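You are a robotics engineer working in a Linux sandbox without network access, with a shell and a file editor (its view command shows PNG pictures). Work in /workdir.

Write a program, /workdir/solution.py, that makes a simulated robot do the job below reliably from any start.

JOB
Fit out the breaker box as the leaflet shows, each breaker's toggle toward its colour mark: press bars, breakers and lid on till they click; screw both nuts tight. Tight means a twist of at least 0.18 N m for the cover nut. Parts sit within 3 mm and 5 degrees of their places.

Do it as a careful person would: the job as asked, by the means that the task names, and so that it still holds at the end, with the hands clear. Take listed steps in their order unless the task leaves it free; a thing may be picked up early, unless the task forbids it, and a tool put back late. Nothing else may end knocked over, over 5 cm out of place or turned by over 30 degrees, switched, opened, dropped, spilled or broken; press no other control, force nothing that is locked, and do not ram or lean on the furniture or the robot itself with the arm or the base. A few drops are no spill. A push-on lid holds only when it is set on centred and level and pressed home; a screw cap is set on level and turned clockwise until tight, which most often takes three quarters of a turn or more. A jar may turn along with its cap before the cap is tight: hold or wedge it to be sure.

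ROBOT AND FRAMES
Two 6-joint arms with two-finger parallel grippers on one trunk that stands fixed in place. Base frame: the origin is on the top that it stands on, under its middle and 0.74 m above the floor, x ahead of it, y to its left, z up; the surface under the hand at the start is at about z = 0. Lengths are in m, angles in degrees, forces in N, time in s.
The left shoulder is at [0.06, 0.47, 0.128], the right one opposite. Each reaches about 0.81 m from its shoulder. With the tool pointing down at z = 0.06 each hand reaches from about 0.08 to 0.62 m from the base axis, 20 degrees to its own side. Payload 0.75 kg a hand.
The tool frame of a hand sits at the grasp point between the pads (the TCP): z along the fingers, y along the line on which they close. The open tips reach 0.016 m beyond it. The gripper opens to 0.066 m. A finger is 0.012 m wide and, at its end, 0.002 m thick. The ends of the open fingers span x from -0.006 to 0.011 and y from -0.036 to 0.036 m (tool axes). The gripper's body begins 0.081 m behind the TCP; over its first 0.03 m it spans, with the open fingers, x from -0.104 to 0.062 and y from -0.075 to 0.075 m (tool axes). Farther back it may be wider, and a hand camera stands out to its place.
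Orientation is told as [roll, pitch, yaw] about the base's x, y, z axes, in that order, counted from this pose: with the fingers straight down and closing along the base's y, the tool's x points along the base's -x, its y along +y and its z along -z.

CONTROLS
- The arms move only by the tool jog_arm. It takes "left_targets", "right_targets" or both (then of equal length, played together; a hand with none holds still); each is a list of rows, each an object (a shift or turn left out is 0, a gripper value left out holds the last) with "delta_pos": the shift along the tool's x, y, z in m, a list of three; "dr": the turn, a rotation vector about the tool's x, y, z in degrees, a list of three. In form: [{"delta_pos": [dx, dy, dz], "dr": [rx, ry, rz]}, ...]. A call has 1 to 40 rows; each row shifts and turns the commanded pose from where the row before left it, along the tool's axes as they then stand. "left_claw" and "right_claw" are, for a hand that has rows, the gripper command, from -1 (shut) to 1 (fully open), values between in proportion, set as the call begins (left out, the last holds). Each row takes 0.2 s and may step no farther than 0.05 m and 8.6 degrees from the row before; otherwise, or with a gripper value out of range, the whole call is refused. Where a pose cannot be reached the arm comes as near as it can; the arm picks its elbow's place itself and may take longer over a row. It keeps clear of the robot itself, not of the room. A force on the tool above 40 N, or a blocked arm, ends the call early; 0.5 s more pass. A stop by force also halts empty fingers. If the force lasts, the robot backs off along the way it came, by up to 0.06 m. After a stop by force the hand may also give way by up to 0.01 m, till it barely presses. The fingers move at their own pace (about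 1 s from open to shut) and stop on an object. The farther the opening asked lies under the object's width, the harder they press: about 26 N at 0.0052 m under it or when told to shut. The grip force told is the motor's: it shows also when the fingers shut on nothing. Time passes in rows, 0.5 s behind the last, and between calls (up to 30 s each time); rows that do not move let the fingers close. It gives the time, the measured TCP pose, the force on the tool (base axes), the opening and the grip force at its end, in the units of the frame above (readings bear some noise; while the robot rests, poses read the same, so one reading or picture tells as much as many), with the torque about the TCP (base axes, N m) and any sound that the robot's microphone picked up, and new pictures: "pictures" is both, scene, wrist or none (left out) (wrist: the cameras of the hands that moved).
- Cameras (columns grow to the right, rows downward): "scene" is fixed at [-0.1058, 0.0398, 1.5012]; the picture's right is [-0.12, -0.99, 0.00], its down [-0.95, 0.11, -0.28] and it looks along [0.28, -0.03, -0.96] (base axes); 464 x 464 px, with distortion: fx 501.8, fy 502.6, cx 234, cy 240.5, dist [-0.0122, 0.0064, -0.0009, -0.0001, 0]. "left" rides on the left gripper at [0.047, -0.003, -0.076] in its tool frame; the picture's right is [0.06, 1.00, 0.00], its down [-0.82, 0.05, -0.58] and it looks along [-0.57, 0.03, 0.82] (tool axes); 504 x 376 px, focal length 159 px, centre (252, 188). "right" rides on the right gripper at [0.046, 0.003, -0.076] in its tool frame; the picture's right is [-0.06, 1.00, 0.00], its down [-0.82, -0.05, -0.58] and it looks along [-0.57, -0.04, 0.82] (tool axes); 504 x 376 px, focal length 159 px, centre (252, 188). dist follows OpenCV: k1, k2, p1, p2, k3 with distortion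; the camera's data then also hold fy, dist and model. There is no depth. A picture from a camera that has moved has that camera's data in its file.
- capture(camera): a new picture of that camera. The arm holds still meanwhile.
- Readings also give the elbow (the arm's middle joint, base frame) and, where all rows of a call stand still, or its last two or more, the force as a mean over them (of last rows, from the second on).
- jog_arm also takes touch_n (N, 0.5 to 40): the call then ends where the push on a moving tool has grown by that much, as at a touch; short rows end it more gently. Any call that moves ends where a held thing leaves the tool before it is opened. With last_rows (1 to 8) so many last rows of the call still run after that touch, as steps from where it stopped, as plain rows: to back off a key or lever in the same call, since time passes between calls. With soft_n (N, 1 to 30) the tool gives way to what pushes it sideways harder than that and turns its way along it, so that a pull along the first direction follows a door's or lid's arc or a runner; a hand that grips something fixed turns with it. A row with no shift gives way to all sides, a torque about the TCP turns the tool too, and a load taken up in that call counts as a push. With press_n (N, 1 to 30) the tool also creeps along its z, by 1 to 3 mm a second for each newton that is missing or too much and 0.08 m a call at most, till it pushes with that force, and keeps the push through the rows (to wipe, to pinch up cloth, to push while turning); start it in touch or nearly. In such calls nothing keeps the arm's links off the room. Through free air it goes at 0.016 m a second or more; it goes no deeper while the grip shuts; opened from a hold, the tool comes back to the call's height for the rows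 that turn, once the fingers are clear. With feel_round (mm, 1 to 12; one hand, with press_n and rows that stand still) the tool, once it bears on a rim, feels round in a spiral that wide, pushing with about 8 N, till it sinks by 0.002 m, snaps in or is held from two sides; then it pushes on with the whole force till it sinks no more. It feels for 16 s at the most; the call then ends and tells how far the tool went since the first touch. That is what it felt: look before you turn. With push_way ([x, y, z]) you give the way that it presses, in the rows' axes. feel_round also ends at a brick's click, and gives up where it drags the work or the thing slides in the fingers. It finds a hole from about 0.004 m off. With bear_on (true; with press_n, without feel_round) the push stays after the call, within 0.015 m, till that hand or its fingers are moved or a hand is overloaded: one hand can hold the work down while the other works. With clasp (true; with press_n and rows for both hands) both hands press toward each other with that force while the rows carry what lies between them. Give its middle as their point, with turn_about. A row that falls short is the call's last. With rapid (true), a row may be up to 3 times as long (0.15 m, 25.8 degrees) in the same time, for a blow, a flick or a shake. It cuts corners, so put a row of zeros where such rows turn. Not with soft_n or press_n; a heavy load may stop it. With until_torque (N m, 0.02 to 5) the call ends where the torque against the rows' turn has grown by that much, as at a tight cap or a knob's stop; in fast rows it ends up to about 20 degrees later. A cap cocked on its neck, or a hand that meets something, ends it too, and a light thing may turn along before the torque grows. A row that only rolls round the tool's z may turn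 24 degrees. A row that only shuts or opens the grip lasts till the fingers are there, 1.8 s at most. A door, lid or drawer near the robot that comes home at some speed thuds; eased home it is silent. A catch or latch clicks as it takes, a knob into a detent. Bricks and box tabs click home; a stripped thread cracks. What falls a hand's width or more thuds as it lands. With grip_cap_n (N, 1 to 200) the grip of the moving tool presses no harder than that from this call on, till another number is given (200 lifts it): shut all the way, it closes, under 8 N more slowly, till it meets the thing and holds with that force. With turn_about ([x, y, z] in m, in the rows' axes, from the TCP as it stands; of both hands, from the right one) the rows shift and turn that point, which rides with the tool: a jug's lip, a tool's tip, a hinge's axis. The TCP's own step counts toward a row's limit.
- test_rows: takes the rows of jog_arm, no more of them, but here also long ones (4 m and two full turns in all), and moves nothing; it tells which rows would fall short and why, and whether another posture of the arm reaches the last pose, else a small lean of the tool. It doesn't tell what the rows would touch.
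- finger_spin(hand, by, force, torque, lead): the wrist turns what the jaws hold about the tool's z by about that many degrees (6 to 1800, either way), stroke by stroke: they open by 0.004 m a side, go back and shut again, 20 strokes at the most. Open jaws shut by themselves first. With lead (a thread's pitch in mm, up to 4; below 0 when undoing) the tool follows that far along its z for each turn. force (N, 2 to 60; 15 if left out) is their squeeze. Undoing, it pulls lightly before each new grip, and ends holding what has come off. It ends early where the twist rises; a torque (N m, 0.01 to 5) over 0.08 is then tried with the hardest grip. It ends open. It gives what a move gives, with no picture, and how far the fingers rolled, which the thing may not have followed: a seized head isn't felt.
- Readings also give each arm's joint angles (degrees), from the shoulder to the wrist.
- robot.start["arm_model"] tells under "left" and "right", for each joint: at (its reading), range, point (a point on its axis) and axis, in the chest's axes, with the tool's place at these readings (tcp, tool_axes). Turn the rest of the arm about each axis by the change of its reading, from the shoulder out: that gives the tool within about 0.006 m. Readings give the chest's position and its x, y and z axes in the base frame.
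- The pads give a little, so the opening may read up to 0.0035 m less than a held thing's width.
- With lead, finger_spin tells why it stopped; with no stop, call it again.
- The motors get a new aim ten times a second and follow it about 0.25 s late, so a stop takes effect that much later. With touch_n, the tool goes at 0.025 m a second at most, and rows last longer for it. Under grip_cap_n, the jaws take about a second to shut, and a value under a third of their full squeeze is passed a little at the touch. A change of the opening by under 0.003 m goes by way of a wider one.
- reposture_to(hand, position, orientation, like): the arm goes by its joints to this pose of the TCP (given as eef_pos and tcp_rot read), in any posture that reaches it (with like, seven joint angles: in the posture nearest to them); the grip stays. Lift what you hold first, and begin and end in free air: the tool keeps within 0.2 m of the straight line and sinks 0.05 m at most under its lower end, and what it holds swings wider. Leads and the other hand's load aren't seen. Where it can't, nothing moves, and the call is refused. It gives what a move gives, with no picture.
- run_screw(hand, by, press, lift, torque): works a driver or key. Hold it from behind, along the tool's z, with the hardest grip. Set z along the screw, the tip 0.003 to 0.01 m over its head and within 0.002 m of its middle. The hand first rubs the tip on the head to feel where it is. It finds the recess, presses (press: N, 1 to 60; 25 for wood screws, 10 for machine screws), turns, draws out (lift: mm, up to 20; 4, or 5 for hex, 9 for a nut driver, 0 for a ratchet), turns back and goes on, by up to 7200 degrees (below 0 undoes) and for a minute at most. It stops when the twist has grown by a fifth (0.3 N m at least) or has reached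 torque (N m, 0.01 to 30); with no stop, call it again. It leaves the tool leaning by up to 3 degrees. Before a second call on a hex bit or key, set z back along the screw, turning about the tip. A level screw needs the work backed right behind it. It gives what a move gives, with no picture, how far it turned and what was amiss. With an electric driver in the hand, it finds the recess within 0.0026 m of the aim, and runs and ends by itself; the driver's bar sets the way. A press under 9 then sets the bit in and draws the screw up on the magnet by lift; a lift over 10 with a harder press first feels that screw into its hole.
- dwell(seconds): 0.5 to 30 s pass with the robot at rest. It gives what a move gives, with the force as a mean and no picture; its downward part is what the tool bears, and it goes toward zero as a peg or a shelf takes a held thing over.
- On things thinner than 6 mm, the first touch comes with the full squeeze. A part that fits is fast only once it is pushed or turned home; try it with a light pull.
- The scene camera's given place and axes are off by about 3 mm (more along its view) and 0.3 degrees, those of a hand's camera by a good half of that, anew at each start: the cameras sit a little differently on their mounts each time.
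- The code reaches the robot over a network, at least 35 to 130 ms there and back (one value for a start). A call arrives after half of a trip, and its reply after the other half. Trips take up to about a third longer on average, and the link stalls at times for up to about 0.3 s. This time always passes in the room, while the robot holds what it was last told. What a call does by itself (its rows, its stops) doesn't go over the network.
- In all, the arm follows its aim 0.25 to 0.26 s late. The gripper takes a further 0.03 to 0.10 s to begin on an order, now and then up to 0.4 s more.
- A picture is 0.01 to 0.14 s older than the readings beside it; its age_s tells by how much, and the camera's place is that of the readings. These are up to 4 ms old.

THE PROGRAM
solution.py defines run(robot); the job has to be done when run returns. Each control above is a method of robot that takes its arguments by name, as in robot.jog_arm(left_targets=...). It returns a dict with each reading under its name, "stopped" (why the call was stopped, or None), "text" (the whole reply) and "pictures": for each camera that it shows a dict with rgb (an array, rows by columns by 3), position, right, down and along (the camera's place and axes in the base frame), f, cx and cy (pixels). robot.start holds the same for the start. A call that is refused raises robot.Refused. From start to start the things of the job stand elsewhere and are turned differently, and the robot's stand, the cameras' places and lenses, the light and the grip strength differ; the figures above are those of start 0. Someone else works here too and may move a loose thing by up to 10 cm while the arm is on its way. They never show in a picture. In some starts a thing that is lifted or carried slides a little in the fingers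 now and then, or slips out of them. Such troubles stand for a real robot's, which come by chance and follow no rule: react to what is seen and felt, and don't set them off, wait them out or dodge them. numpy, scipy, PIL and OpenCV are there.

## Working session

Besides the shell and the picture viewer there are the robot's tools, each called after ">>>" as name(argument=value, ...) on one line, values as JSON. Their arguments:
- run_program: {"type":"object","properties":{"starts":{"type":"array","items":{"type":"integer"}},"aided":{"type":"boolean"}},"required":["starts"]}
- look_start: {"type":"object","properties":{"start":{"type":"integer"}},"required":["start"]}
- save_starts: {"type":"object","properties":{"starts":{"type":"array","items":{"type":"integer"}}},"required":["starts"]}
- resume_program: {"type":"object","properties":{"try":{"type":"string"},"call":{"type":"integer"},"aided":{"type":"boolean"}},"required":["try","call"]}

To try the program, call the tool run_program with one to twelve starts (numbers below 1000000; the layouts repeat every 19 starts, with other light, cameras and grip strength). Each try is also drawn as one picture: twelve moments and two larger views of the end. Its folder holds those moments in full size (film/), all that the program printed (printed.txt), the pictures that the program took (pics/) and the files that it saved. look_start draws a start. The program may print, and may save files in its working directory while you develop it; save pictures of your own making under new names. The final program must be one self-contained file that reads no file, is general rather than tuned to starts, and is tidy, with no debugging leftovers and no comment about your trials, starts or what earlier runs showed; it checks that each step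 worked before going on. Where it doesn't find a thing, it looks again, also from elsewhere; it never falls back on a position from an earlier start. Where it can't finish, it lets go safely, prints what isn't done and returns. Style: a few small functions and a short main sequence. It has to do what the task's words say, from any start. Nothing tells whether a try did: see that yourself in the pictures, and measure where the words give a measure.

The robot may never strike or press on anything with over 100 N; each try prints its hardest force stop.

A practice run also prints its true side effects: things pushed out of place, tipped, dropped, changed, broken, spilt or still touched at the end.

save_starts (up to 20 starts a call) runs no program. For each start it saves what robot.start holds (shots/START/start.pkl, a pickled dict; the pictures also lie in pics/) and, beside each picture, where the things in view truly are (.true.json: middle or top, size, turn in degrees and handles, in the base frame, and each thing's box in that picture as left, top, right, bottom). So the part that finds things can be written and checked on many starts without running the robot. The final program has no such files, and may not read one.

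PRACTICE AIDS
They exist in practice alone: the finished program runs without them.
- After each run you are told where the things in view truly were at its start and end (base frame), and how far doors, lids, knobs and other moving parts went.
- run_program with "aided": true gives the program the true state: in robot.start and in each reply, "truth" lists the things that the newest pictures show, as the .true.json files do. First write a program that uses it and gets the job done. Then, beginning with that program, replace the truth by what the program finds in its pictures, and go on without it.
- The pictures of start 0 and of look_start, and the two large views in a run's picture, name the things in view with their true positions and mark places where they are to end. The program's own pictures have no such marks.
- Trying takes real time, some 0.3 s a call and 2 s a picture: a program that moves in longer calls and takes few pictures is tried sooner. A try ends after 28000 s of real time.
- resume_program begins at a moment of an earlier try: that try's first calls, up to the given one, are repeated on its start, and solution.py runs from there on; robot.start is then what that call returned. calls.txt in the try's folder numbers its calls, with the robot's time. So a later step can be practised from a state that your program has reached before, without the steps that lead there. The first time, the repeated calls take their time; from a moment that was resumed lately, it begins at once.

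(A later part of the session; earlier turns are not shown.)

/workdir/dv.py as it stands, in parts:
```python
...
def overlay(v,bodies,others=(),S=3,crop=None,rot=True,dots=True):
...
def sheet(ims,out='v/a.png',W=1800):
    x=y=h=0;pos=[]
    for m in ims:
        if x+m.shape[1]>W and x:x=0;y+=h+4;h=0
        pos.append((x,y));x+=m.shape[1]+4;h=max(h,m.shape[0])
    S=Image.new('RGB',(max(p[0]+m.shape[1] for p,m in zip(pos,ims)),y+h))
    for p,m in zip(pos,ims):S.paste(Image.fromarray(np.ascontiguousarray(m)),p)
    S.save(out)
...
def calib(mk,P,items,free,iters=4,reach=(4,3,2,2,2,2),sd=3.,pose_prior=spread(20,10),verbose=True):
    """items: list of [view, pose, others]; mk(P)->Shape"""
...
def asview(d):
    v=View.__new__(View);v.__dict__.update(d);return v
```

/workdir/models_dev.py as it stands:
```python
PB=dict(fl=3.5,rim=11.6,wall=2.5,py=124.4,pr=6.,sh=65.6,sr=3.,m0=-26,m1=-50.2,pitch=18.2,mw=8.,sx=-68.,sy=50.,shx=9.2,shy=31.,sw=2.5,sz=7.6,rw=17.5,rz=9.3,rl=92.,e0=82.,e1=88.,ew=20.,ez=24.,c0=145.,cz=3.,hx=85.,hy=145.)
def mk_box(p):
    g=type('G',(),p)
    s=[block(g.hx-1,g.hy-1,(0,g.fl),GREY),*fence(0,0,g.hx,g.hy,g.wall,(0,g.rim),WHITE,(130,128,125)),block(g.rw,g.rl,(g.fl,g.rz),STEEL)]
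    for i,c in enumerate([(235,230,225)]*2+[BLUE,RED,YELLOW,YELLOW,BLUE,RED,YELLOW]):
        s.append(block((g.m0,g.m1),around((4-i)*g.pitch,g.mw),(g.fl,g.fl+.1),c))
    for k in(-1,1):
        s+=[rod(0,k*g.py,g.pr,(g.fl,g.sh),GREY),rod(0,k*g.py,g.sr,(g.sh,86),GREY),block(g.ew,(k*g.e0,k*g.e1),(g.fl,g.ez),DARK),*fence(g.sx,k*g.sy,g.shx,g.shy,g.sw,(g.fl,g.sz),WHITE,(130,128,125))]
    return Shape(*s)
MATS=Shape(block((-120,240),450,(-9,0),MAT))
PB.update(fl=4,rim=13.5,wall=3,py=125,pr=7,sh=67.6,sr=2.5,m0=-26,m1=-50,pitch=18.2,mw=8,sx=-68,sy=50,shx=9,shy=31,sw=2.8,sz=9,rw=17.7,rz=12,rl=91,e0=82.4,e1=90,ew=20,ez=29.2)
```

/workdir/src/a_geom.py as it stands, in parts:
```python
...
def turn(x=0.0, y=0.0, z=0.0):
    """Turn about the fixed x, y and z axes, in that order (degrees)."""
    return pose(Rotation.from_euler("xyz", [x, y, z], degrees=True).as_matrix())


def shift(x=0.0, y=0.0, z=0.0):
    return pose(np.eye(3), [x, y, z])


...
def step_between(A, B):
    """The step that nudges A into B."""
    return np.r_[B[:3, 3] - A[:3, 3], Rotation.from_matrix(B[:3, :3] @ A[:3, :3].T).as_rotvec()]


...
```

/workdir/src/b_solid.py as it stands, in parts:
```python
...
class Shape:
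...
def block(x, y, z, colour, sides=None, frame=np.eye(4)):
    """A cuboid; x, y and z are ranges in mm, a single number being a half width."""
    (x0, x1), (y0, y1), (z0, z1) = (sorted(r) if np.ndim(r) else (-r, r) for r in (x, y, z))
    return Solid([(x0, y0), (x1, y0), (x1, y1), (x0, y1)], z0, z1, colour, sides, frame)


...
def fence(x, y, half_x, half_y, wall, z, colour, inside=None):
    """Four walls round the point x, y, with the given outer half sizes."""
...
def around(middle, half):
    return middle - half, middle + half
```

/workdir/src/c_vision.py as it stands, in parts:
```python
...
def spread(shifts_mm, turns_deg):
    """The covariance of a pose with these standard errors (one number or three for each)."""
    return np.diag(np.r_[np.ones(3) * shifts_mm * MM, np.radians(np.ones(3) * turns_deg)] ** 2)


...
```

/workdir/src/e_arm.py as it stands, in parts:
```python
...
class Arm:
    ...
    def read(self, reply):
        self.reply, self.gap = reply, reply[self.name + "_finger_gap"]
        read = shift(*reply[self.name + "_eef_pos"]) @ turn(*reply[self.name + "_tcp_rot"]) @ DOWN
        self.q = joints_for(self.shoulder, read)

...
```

View /workdir/v/a.png

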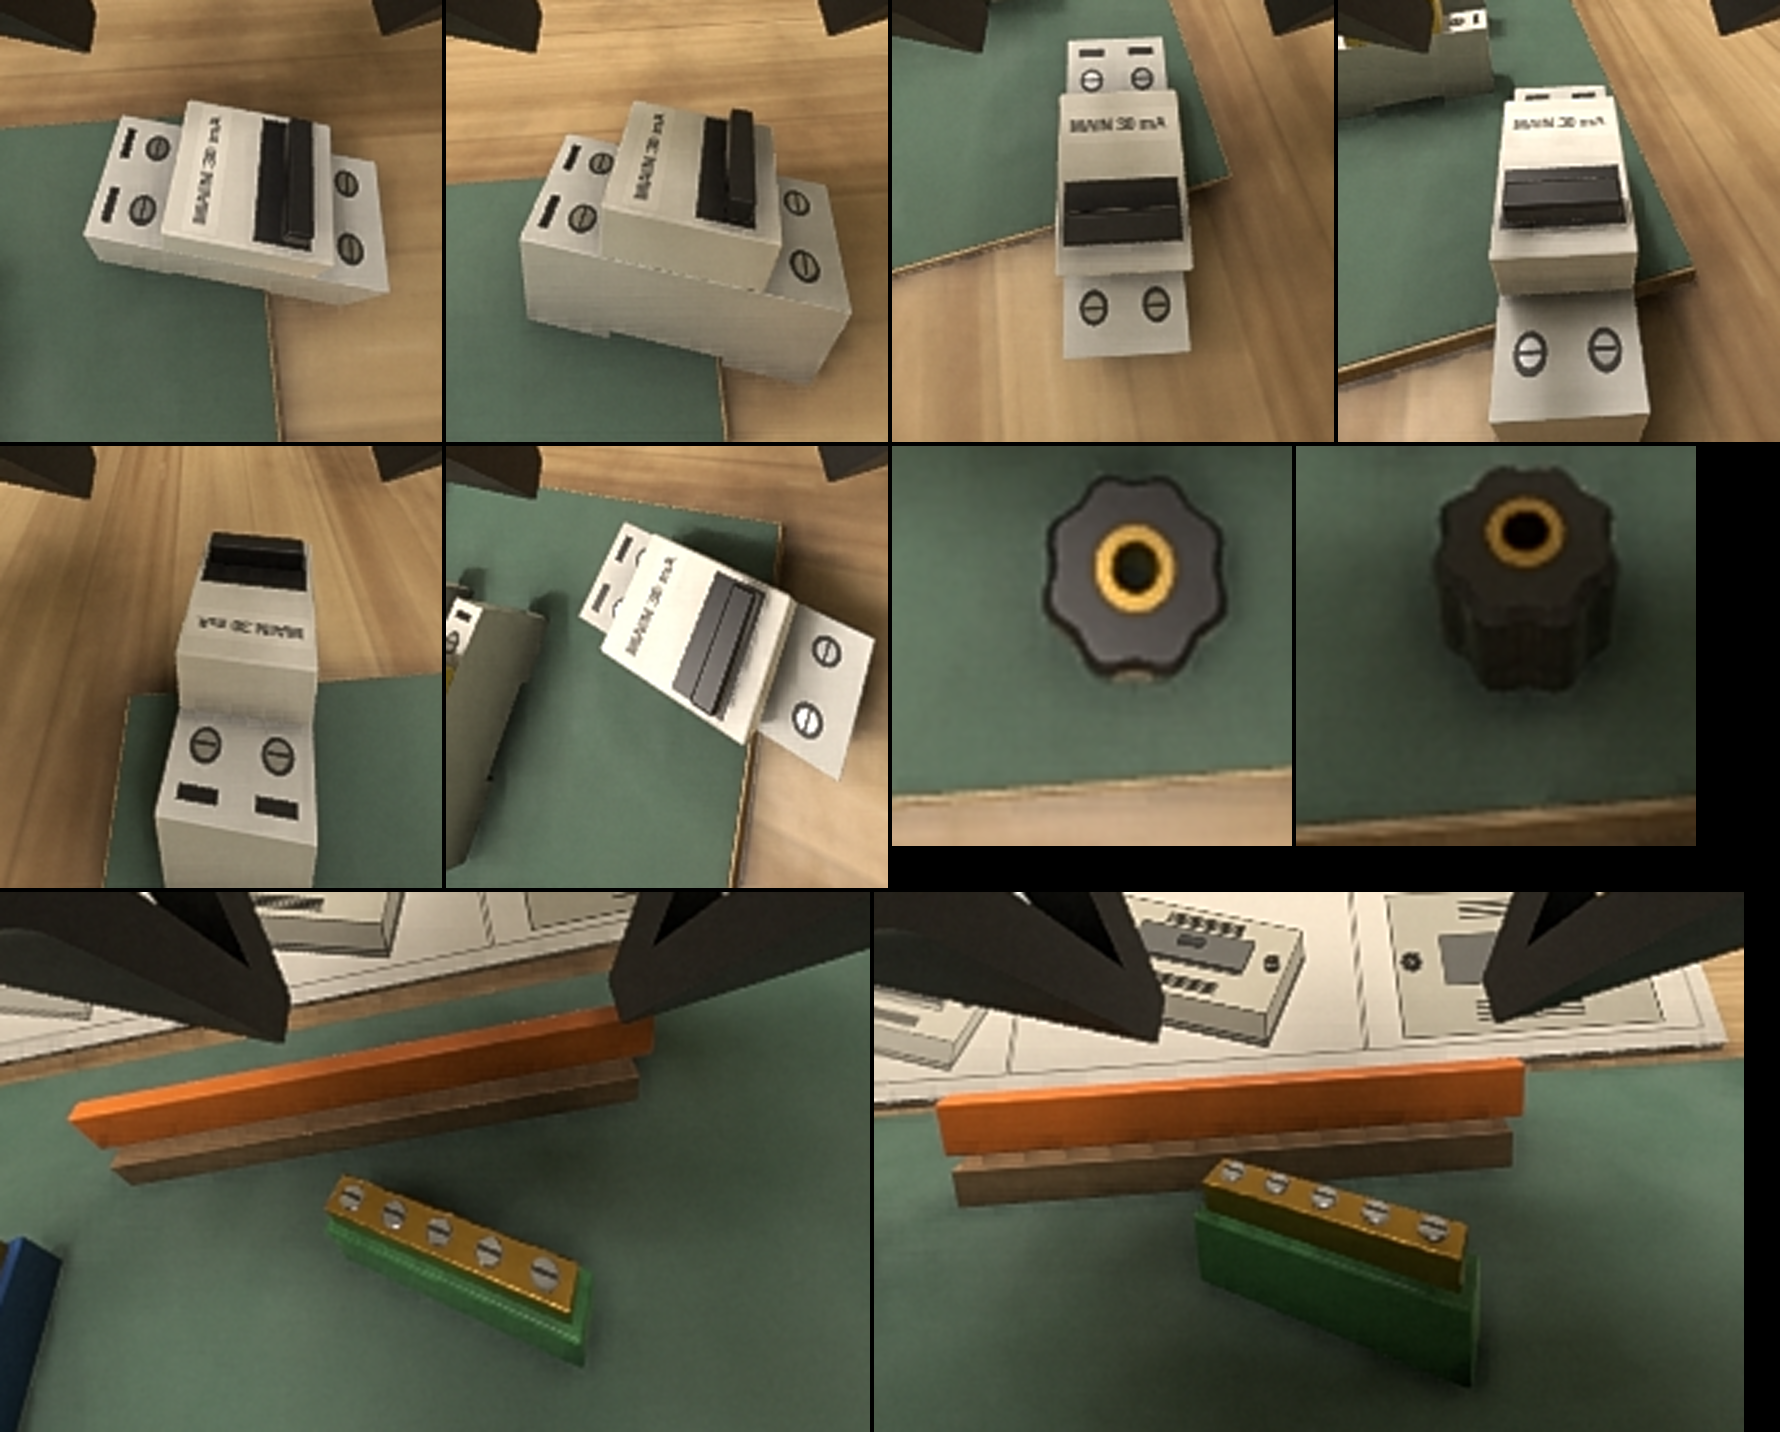

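View /workdir/v/b.png

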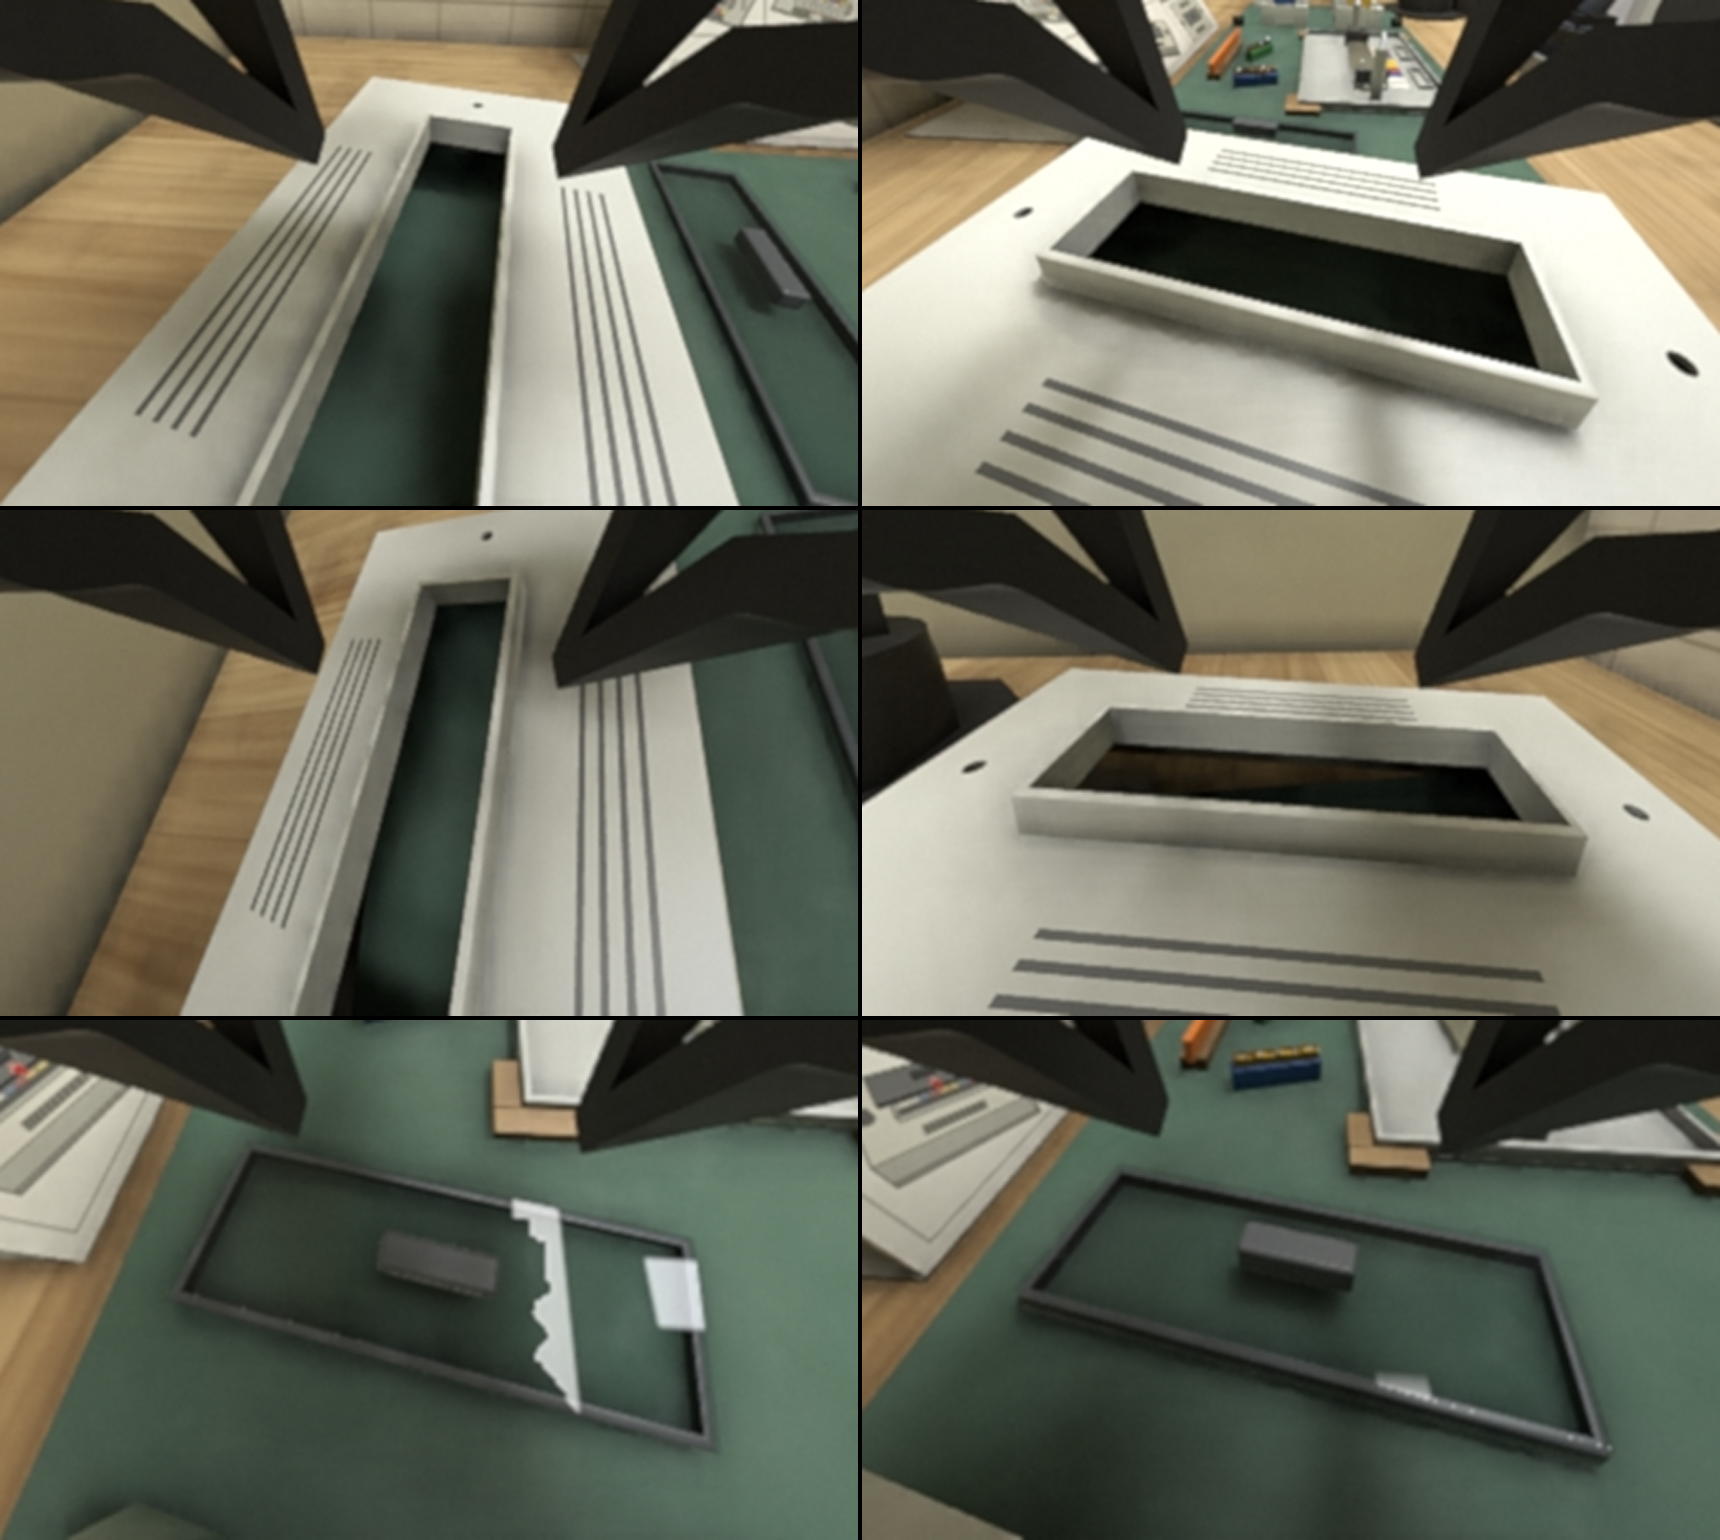

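```bash
cd /workdir; cat >> models_dev.py <<'E'
def G_(p): return type('G',(),p)
PK=dict(hx=45.,hy=8.9,gx=18.,gz=5.,sz=44.,nx=22.5,nz=64.,p0=-17.,p1=-1.,py=6.,t0=-15.,t1=-9.,ty=5.,tz=74.,l0=8.,l1=19.,ly=7.,sx=39.,sw=1.7,sy=5.,a=-33.,b=29.,r=4.)
def mk_breaker(p,col=YELLOW,poles=(0,)):
    g=G_(p);w=(len(poles)-1)*9.1
    s=[block(g.hx,g.hy+w,(g.gz,g.sz),WHITE),block((g.gx,g.hx),g.hy+w,(0,g.gz),WHITE),block((-g.gx,-g.hx),g.hy+w,(0,g.gz),WHITE),block(g.nx,g.hy+w,(g.sz,g.nz),col),
       block((g.p0,g.p1),g.py+w,(g.nz,g.nz+.1),BLACK),block((g.t0,g.t1),g.ty+w,(g.nz,g.tz),BLACK)]
    if not w:s.append(block((g.l0,g.l1),g.ly,(g.nz,g.nz+.1),(230,225,220)))
    for y in poles: s+=[block(around(g.sx,g.sw),around(y,g.sy),(g.sz,g.sz+.1),BLACK)]+[q for x in(g.a,g.b) for q in (rod(x,y,g.r,(g.sz,g.sz+.1),DARK),rod(x,y,g.r-1,(g.sz,g.sz+.2),GREY))]
    return Shape(*s)
PR=dict(hx=6.,hy=28.,z=15.,bx=4.,by=26.,bz=23.,r=2.6,p=10.)
def mk_bar(p,col=GREEN):
    g=G_(p);return Shape(block(g.hx,g.hy,(0,g.z),col),block(g.bx,g.by,(g.z,g.bz),BRASS),*[rod(0,k*g.p,g.r,(g.bz,g.bz+.4),GREY) for k in range(-2,3)])
PC=dict(hx=3.,hy=81.,z0=11.,ox=5.,oy=81.,oz=6.)
def mk_comb(p):
    g=G_(p);return Shape(block(g.hx,g.hy,(g.z0,25),ORANGE),block(g.ox,g.oy,(-2,g.oz),(125,95,65)))
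PN=dict(r=12.6,z=20.,a=5.5,b=3.)
def mk_nut(p):
    g=G_(p);return Shape(rod(0,0,g.r,(0,g.z),(55,55,55)),rod(0,0,g.a,(g.z,g.z+.1),(200,150,55)),rod(0,0,g.b,(g.z,g.z+.2),BLACK))
PV=dict(hx=85.,hy=145.,z=62.,cx=26.5,cy=86.,w=2.5,cz=72.,t=3.,hole=125.,hr=3.5,v0=48.,vp=6.,vw=.9,vy=55.)
def mk_cover(p):
    g=G_(p);s=[*fence(0,0,g.cx,g.cy,g.w,(g.z-g.t,g.cz),WHITE)]
    for k in(-1,1):
        s+=[block((k*g.cx,k*g.hx),g.hy,(g.z-g.t,g.z),WHITE),block(g.cx,(k*g.cy,k*g.hy),(g.z-g.t,g.z),WHITE),rod(0,k*g.hole,g.hr,(g.z,g.z+.1),DARK)]
        s+=[block(around(k*(g.v0+i*g.vp),g.vw),g.vy,(g.z,g.z+.1),DARK) for i in range(4)]
    return Shape(*s,*fence(0,0,g.hx,g.hy,3,(0,g.z-g.t),WHITE))
PL=dict(hx=29.5,hy=89.,w=3.,z=8.,gx=5.,gy=18.,g0=8.,gz=23.)
def mk_lid(p):
    g=G_(p);c=(65,65,65);return Shape(*fence(0,0,g.hx,g.hy,g.w,(0,g.z),c),block(g.gx,g.gy,(g.g0,g.gz),(80,80,82)))
E
cat > t8.py <<'E'
exec(open('dv.py').read())
L=pickle.load(open('runs/007_start0/log.pkl','rb'));B=shift(.265,-.025,.009);I=np.eye(4);bg=[(MATS,B),(mk_box(PB),B)]
def run(tags,mk,P,T,free,prior=spread(2,1),pp=spread(.6,.25),show=(0,),S=3,wide=False):
    items=[];print(tags)
    for e in L:
        if e['tag'] in tags:
            v=asview(e['v']);f=Fit(v,[(mk(P),I)],T,prior,bg,passes=((12,2.),(5,1.),(2,1.)) if wide else((4,1.),(2,1.)));items.append([v,f.pose if wide else T,bg,pp])
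    P=calib(mk,P,items,free,iters=6,reach=(6,4,3,2,2,2))
    print(' mean',np.mean([step_between(T,i[1]) for i in items],0)*np.r_[[1e3]*3,[57.3]*3],'sd',np.std([step_between(T,i[1]) for i in items],0)*np.r_[[1e3]*3,[57.3]*3])
    return P,[overlay(items[k][0],[(mk(P),items[k][1])],bg,crop='auto',S=S) for k in show]
ims=[]
P,m=run(['breaker'],mk_breaker,PK,shift(.25,-.24,.009),[k for k in PK if k not in('hx',)],show=(3,),S=4);ims+=m
P2,m=run(['main'],lambda p:mk_breaker(p,WHITE,(-9.1,9.1)),P,shift(.459,-.467,.043)@turn(z=79)@turn(y=-8)@shift(z=-.037),[k for k in PK if k not in('hx','l0','l1','ly')],prior=spread(4,4),wide=True,show=(0,));ims+=m
_,m=run(['bar'],mk_bar,PR,shift(.416,-.047,.009)@turn(z=-27),[k for k in PR if k!='hy'],show=(4,),S=4);ims+=m
_,m=run(['bar','comb'],mk_comb,PC,shift(.46,-.025,.011),[k for k in PC if k!='hy'],show=(4,));ims+=m
_,m=run(['nut'],mk_nut,PN,shift(.169,-.26,.009),list(PN),show=(1,),S=4);ims+=m
_,m=run(['cover'],mk_cover,PV,shift(.341,.36,.009)@turn(z=80),[k for k in PV if k!='hy'],show=(2,),S=2,prior=spread(2,1));ims+=m
_,m=run(['lid'],mk_lid,PL,shift(.347,.232,.009)@turn(z=79),[k for k in PL if k!='hy'],show=(3,));ims+=m
sheet(ims)
E
python3 t8.py
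```

```text
['breaker']
score [0.77 0.69 0.63 0.68 0.58 0.67 0.65]
hy=8.72(0.05), gx=17.82(0.89), gz=4.70(0.80), sz=43.64(0.34), nx=22.37(0.12), nz=65.42(0.34), p0=-15.88(0.20), p1=-0.91(0.19), py=6.77(0.14), t0=-14.64(0.23), t1=-8.47(0.22), ty=5.41(0.21), tz=73.15(0.56), l0=8.52(0.21), l1=17.83(0.22), ly=7.83(0.18), sx=40.09(0.18), sw=1.43(0.15), sy=4.74(0.28), a=-34.00(0.16), b=30.07(0.21), r=4.03(0.08)
 mean [-1.39  0.35 -0.06 -0.16 -0.1  -0.01] sd [0.42 0.35 0.4  0.12 0.12 0.11]
['main']
score [0.67 0.58 0.73 0.78 0.72 0.73]
hy=8.78(0.06), gx=18.15(0.90), gz=4.77(0.85), sz=43.69(0.33), nx=22.45(0.12), nz=65.50(0.33), p0=-16.25(0.15), p1=-1.17(0.14), py=6.74(0.13), t0=-14.58(0.15), t1=-7.89(0.31), ty=5.34(0.18), tz=73.38(0.40), sx=39.95(0.14), sw=1.43(0.11), sy=4.73(0.21), a=-34.13(0.12), b=29.95(0.15), r=3.99(0.06)
 mean [-4.41  0.19  0.14 -0.27  0.21  0.05] sd [0.39 0.28 0.27 0.39 0.16 0.11]
['bar']
score [0.34 0.3  0.32 0.31 0.3 ]
hx=5.66(0.18), z=15.14(0.59), bx=4.01(0.08), by=26.09(0.18), bz=22.78(0.40), r=2.41(0.12), p=10.46(0.13)
 mean [-0.45 -0.14 -0.45 -0.03 -0.02  0.17] sd [0.23 0.36 0.35 0.09 0.09 0.1 ]
['bar', 'comb']
score [0.63 0.58 0.56 0.54 0.61 0.6  0.61 0.46 0.67]
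hx=3.01(0.06), z0=10.12(0.21), ox=8.80(0.11), oy=75.27(0.26), oz=8.77(0.17)
 mean [-0.37 -0.05 -0.67 -0.06  0.1   0.07] sd [0.66 0.43 0.48 0.11 0.2  0.1 ]
['nut']
score [0.45 0.44 0.52 0.49]
r=12.38(0.17), z=17.39(0.56), a=5.27(0.16), b=3.25(0.19)
 mean [-0.54  0.65  0.2  -0.07  0.04 -0.01] sd [0.71 0.6  0.23 0.1  0.08 0.02]
['cover']
score [0.89 0.85 0.71 0.5  0.38 0.58 0.45]
hx=84.66(0.12), z=56.16(0.24), cx=28.83(0.09), cy=90.86(0.15), w=4.90(0.10), cz=66.52(0.26), t=8.25(0.19), hole=124.82(0.35), hr=2.98(0.26), v0=50.90(0.06), vp=6.01(0.02), vw=0.99(0.01), vy=59.24(0.23)
 mean [ 1.09  0.22  0.49 -0.53  0.11 -0.53] sd [2.08 2.63 2.27 1.2  0.32 0.48]
['lid']
score [0.03 0.01 0.02 0.02 0.03 0.51]
hx=29.28(0.24), w=1.23(0.28), z=5.49(0.88), gx=5.10(0.54), gy=17.99(1.18), g0=5.06(1.88), gz=21.43(0.85)
 mean [-0.31 -0.37 -0.03 -0.01  0.01 -0.12] sd [0.45 1.08 0.34 0.03 0.12 0.3 ]
```

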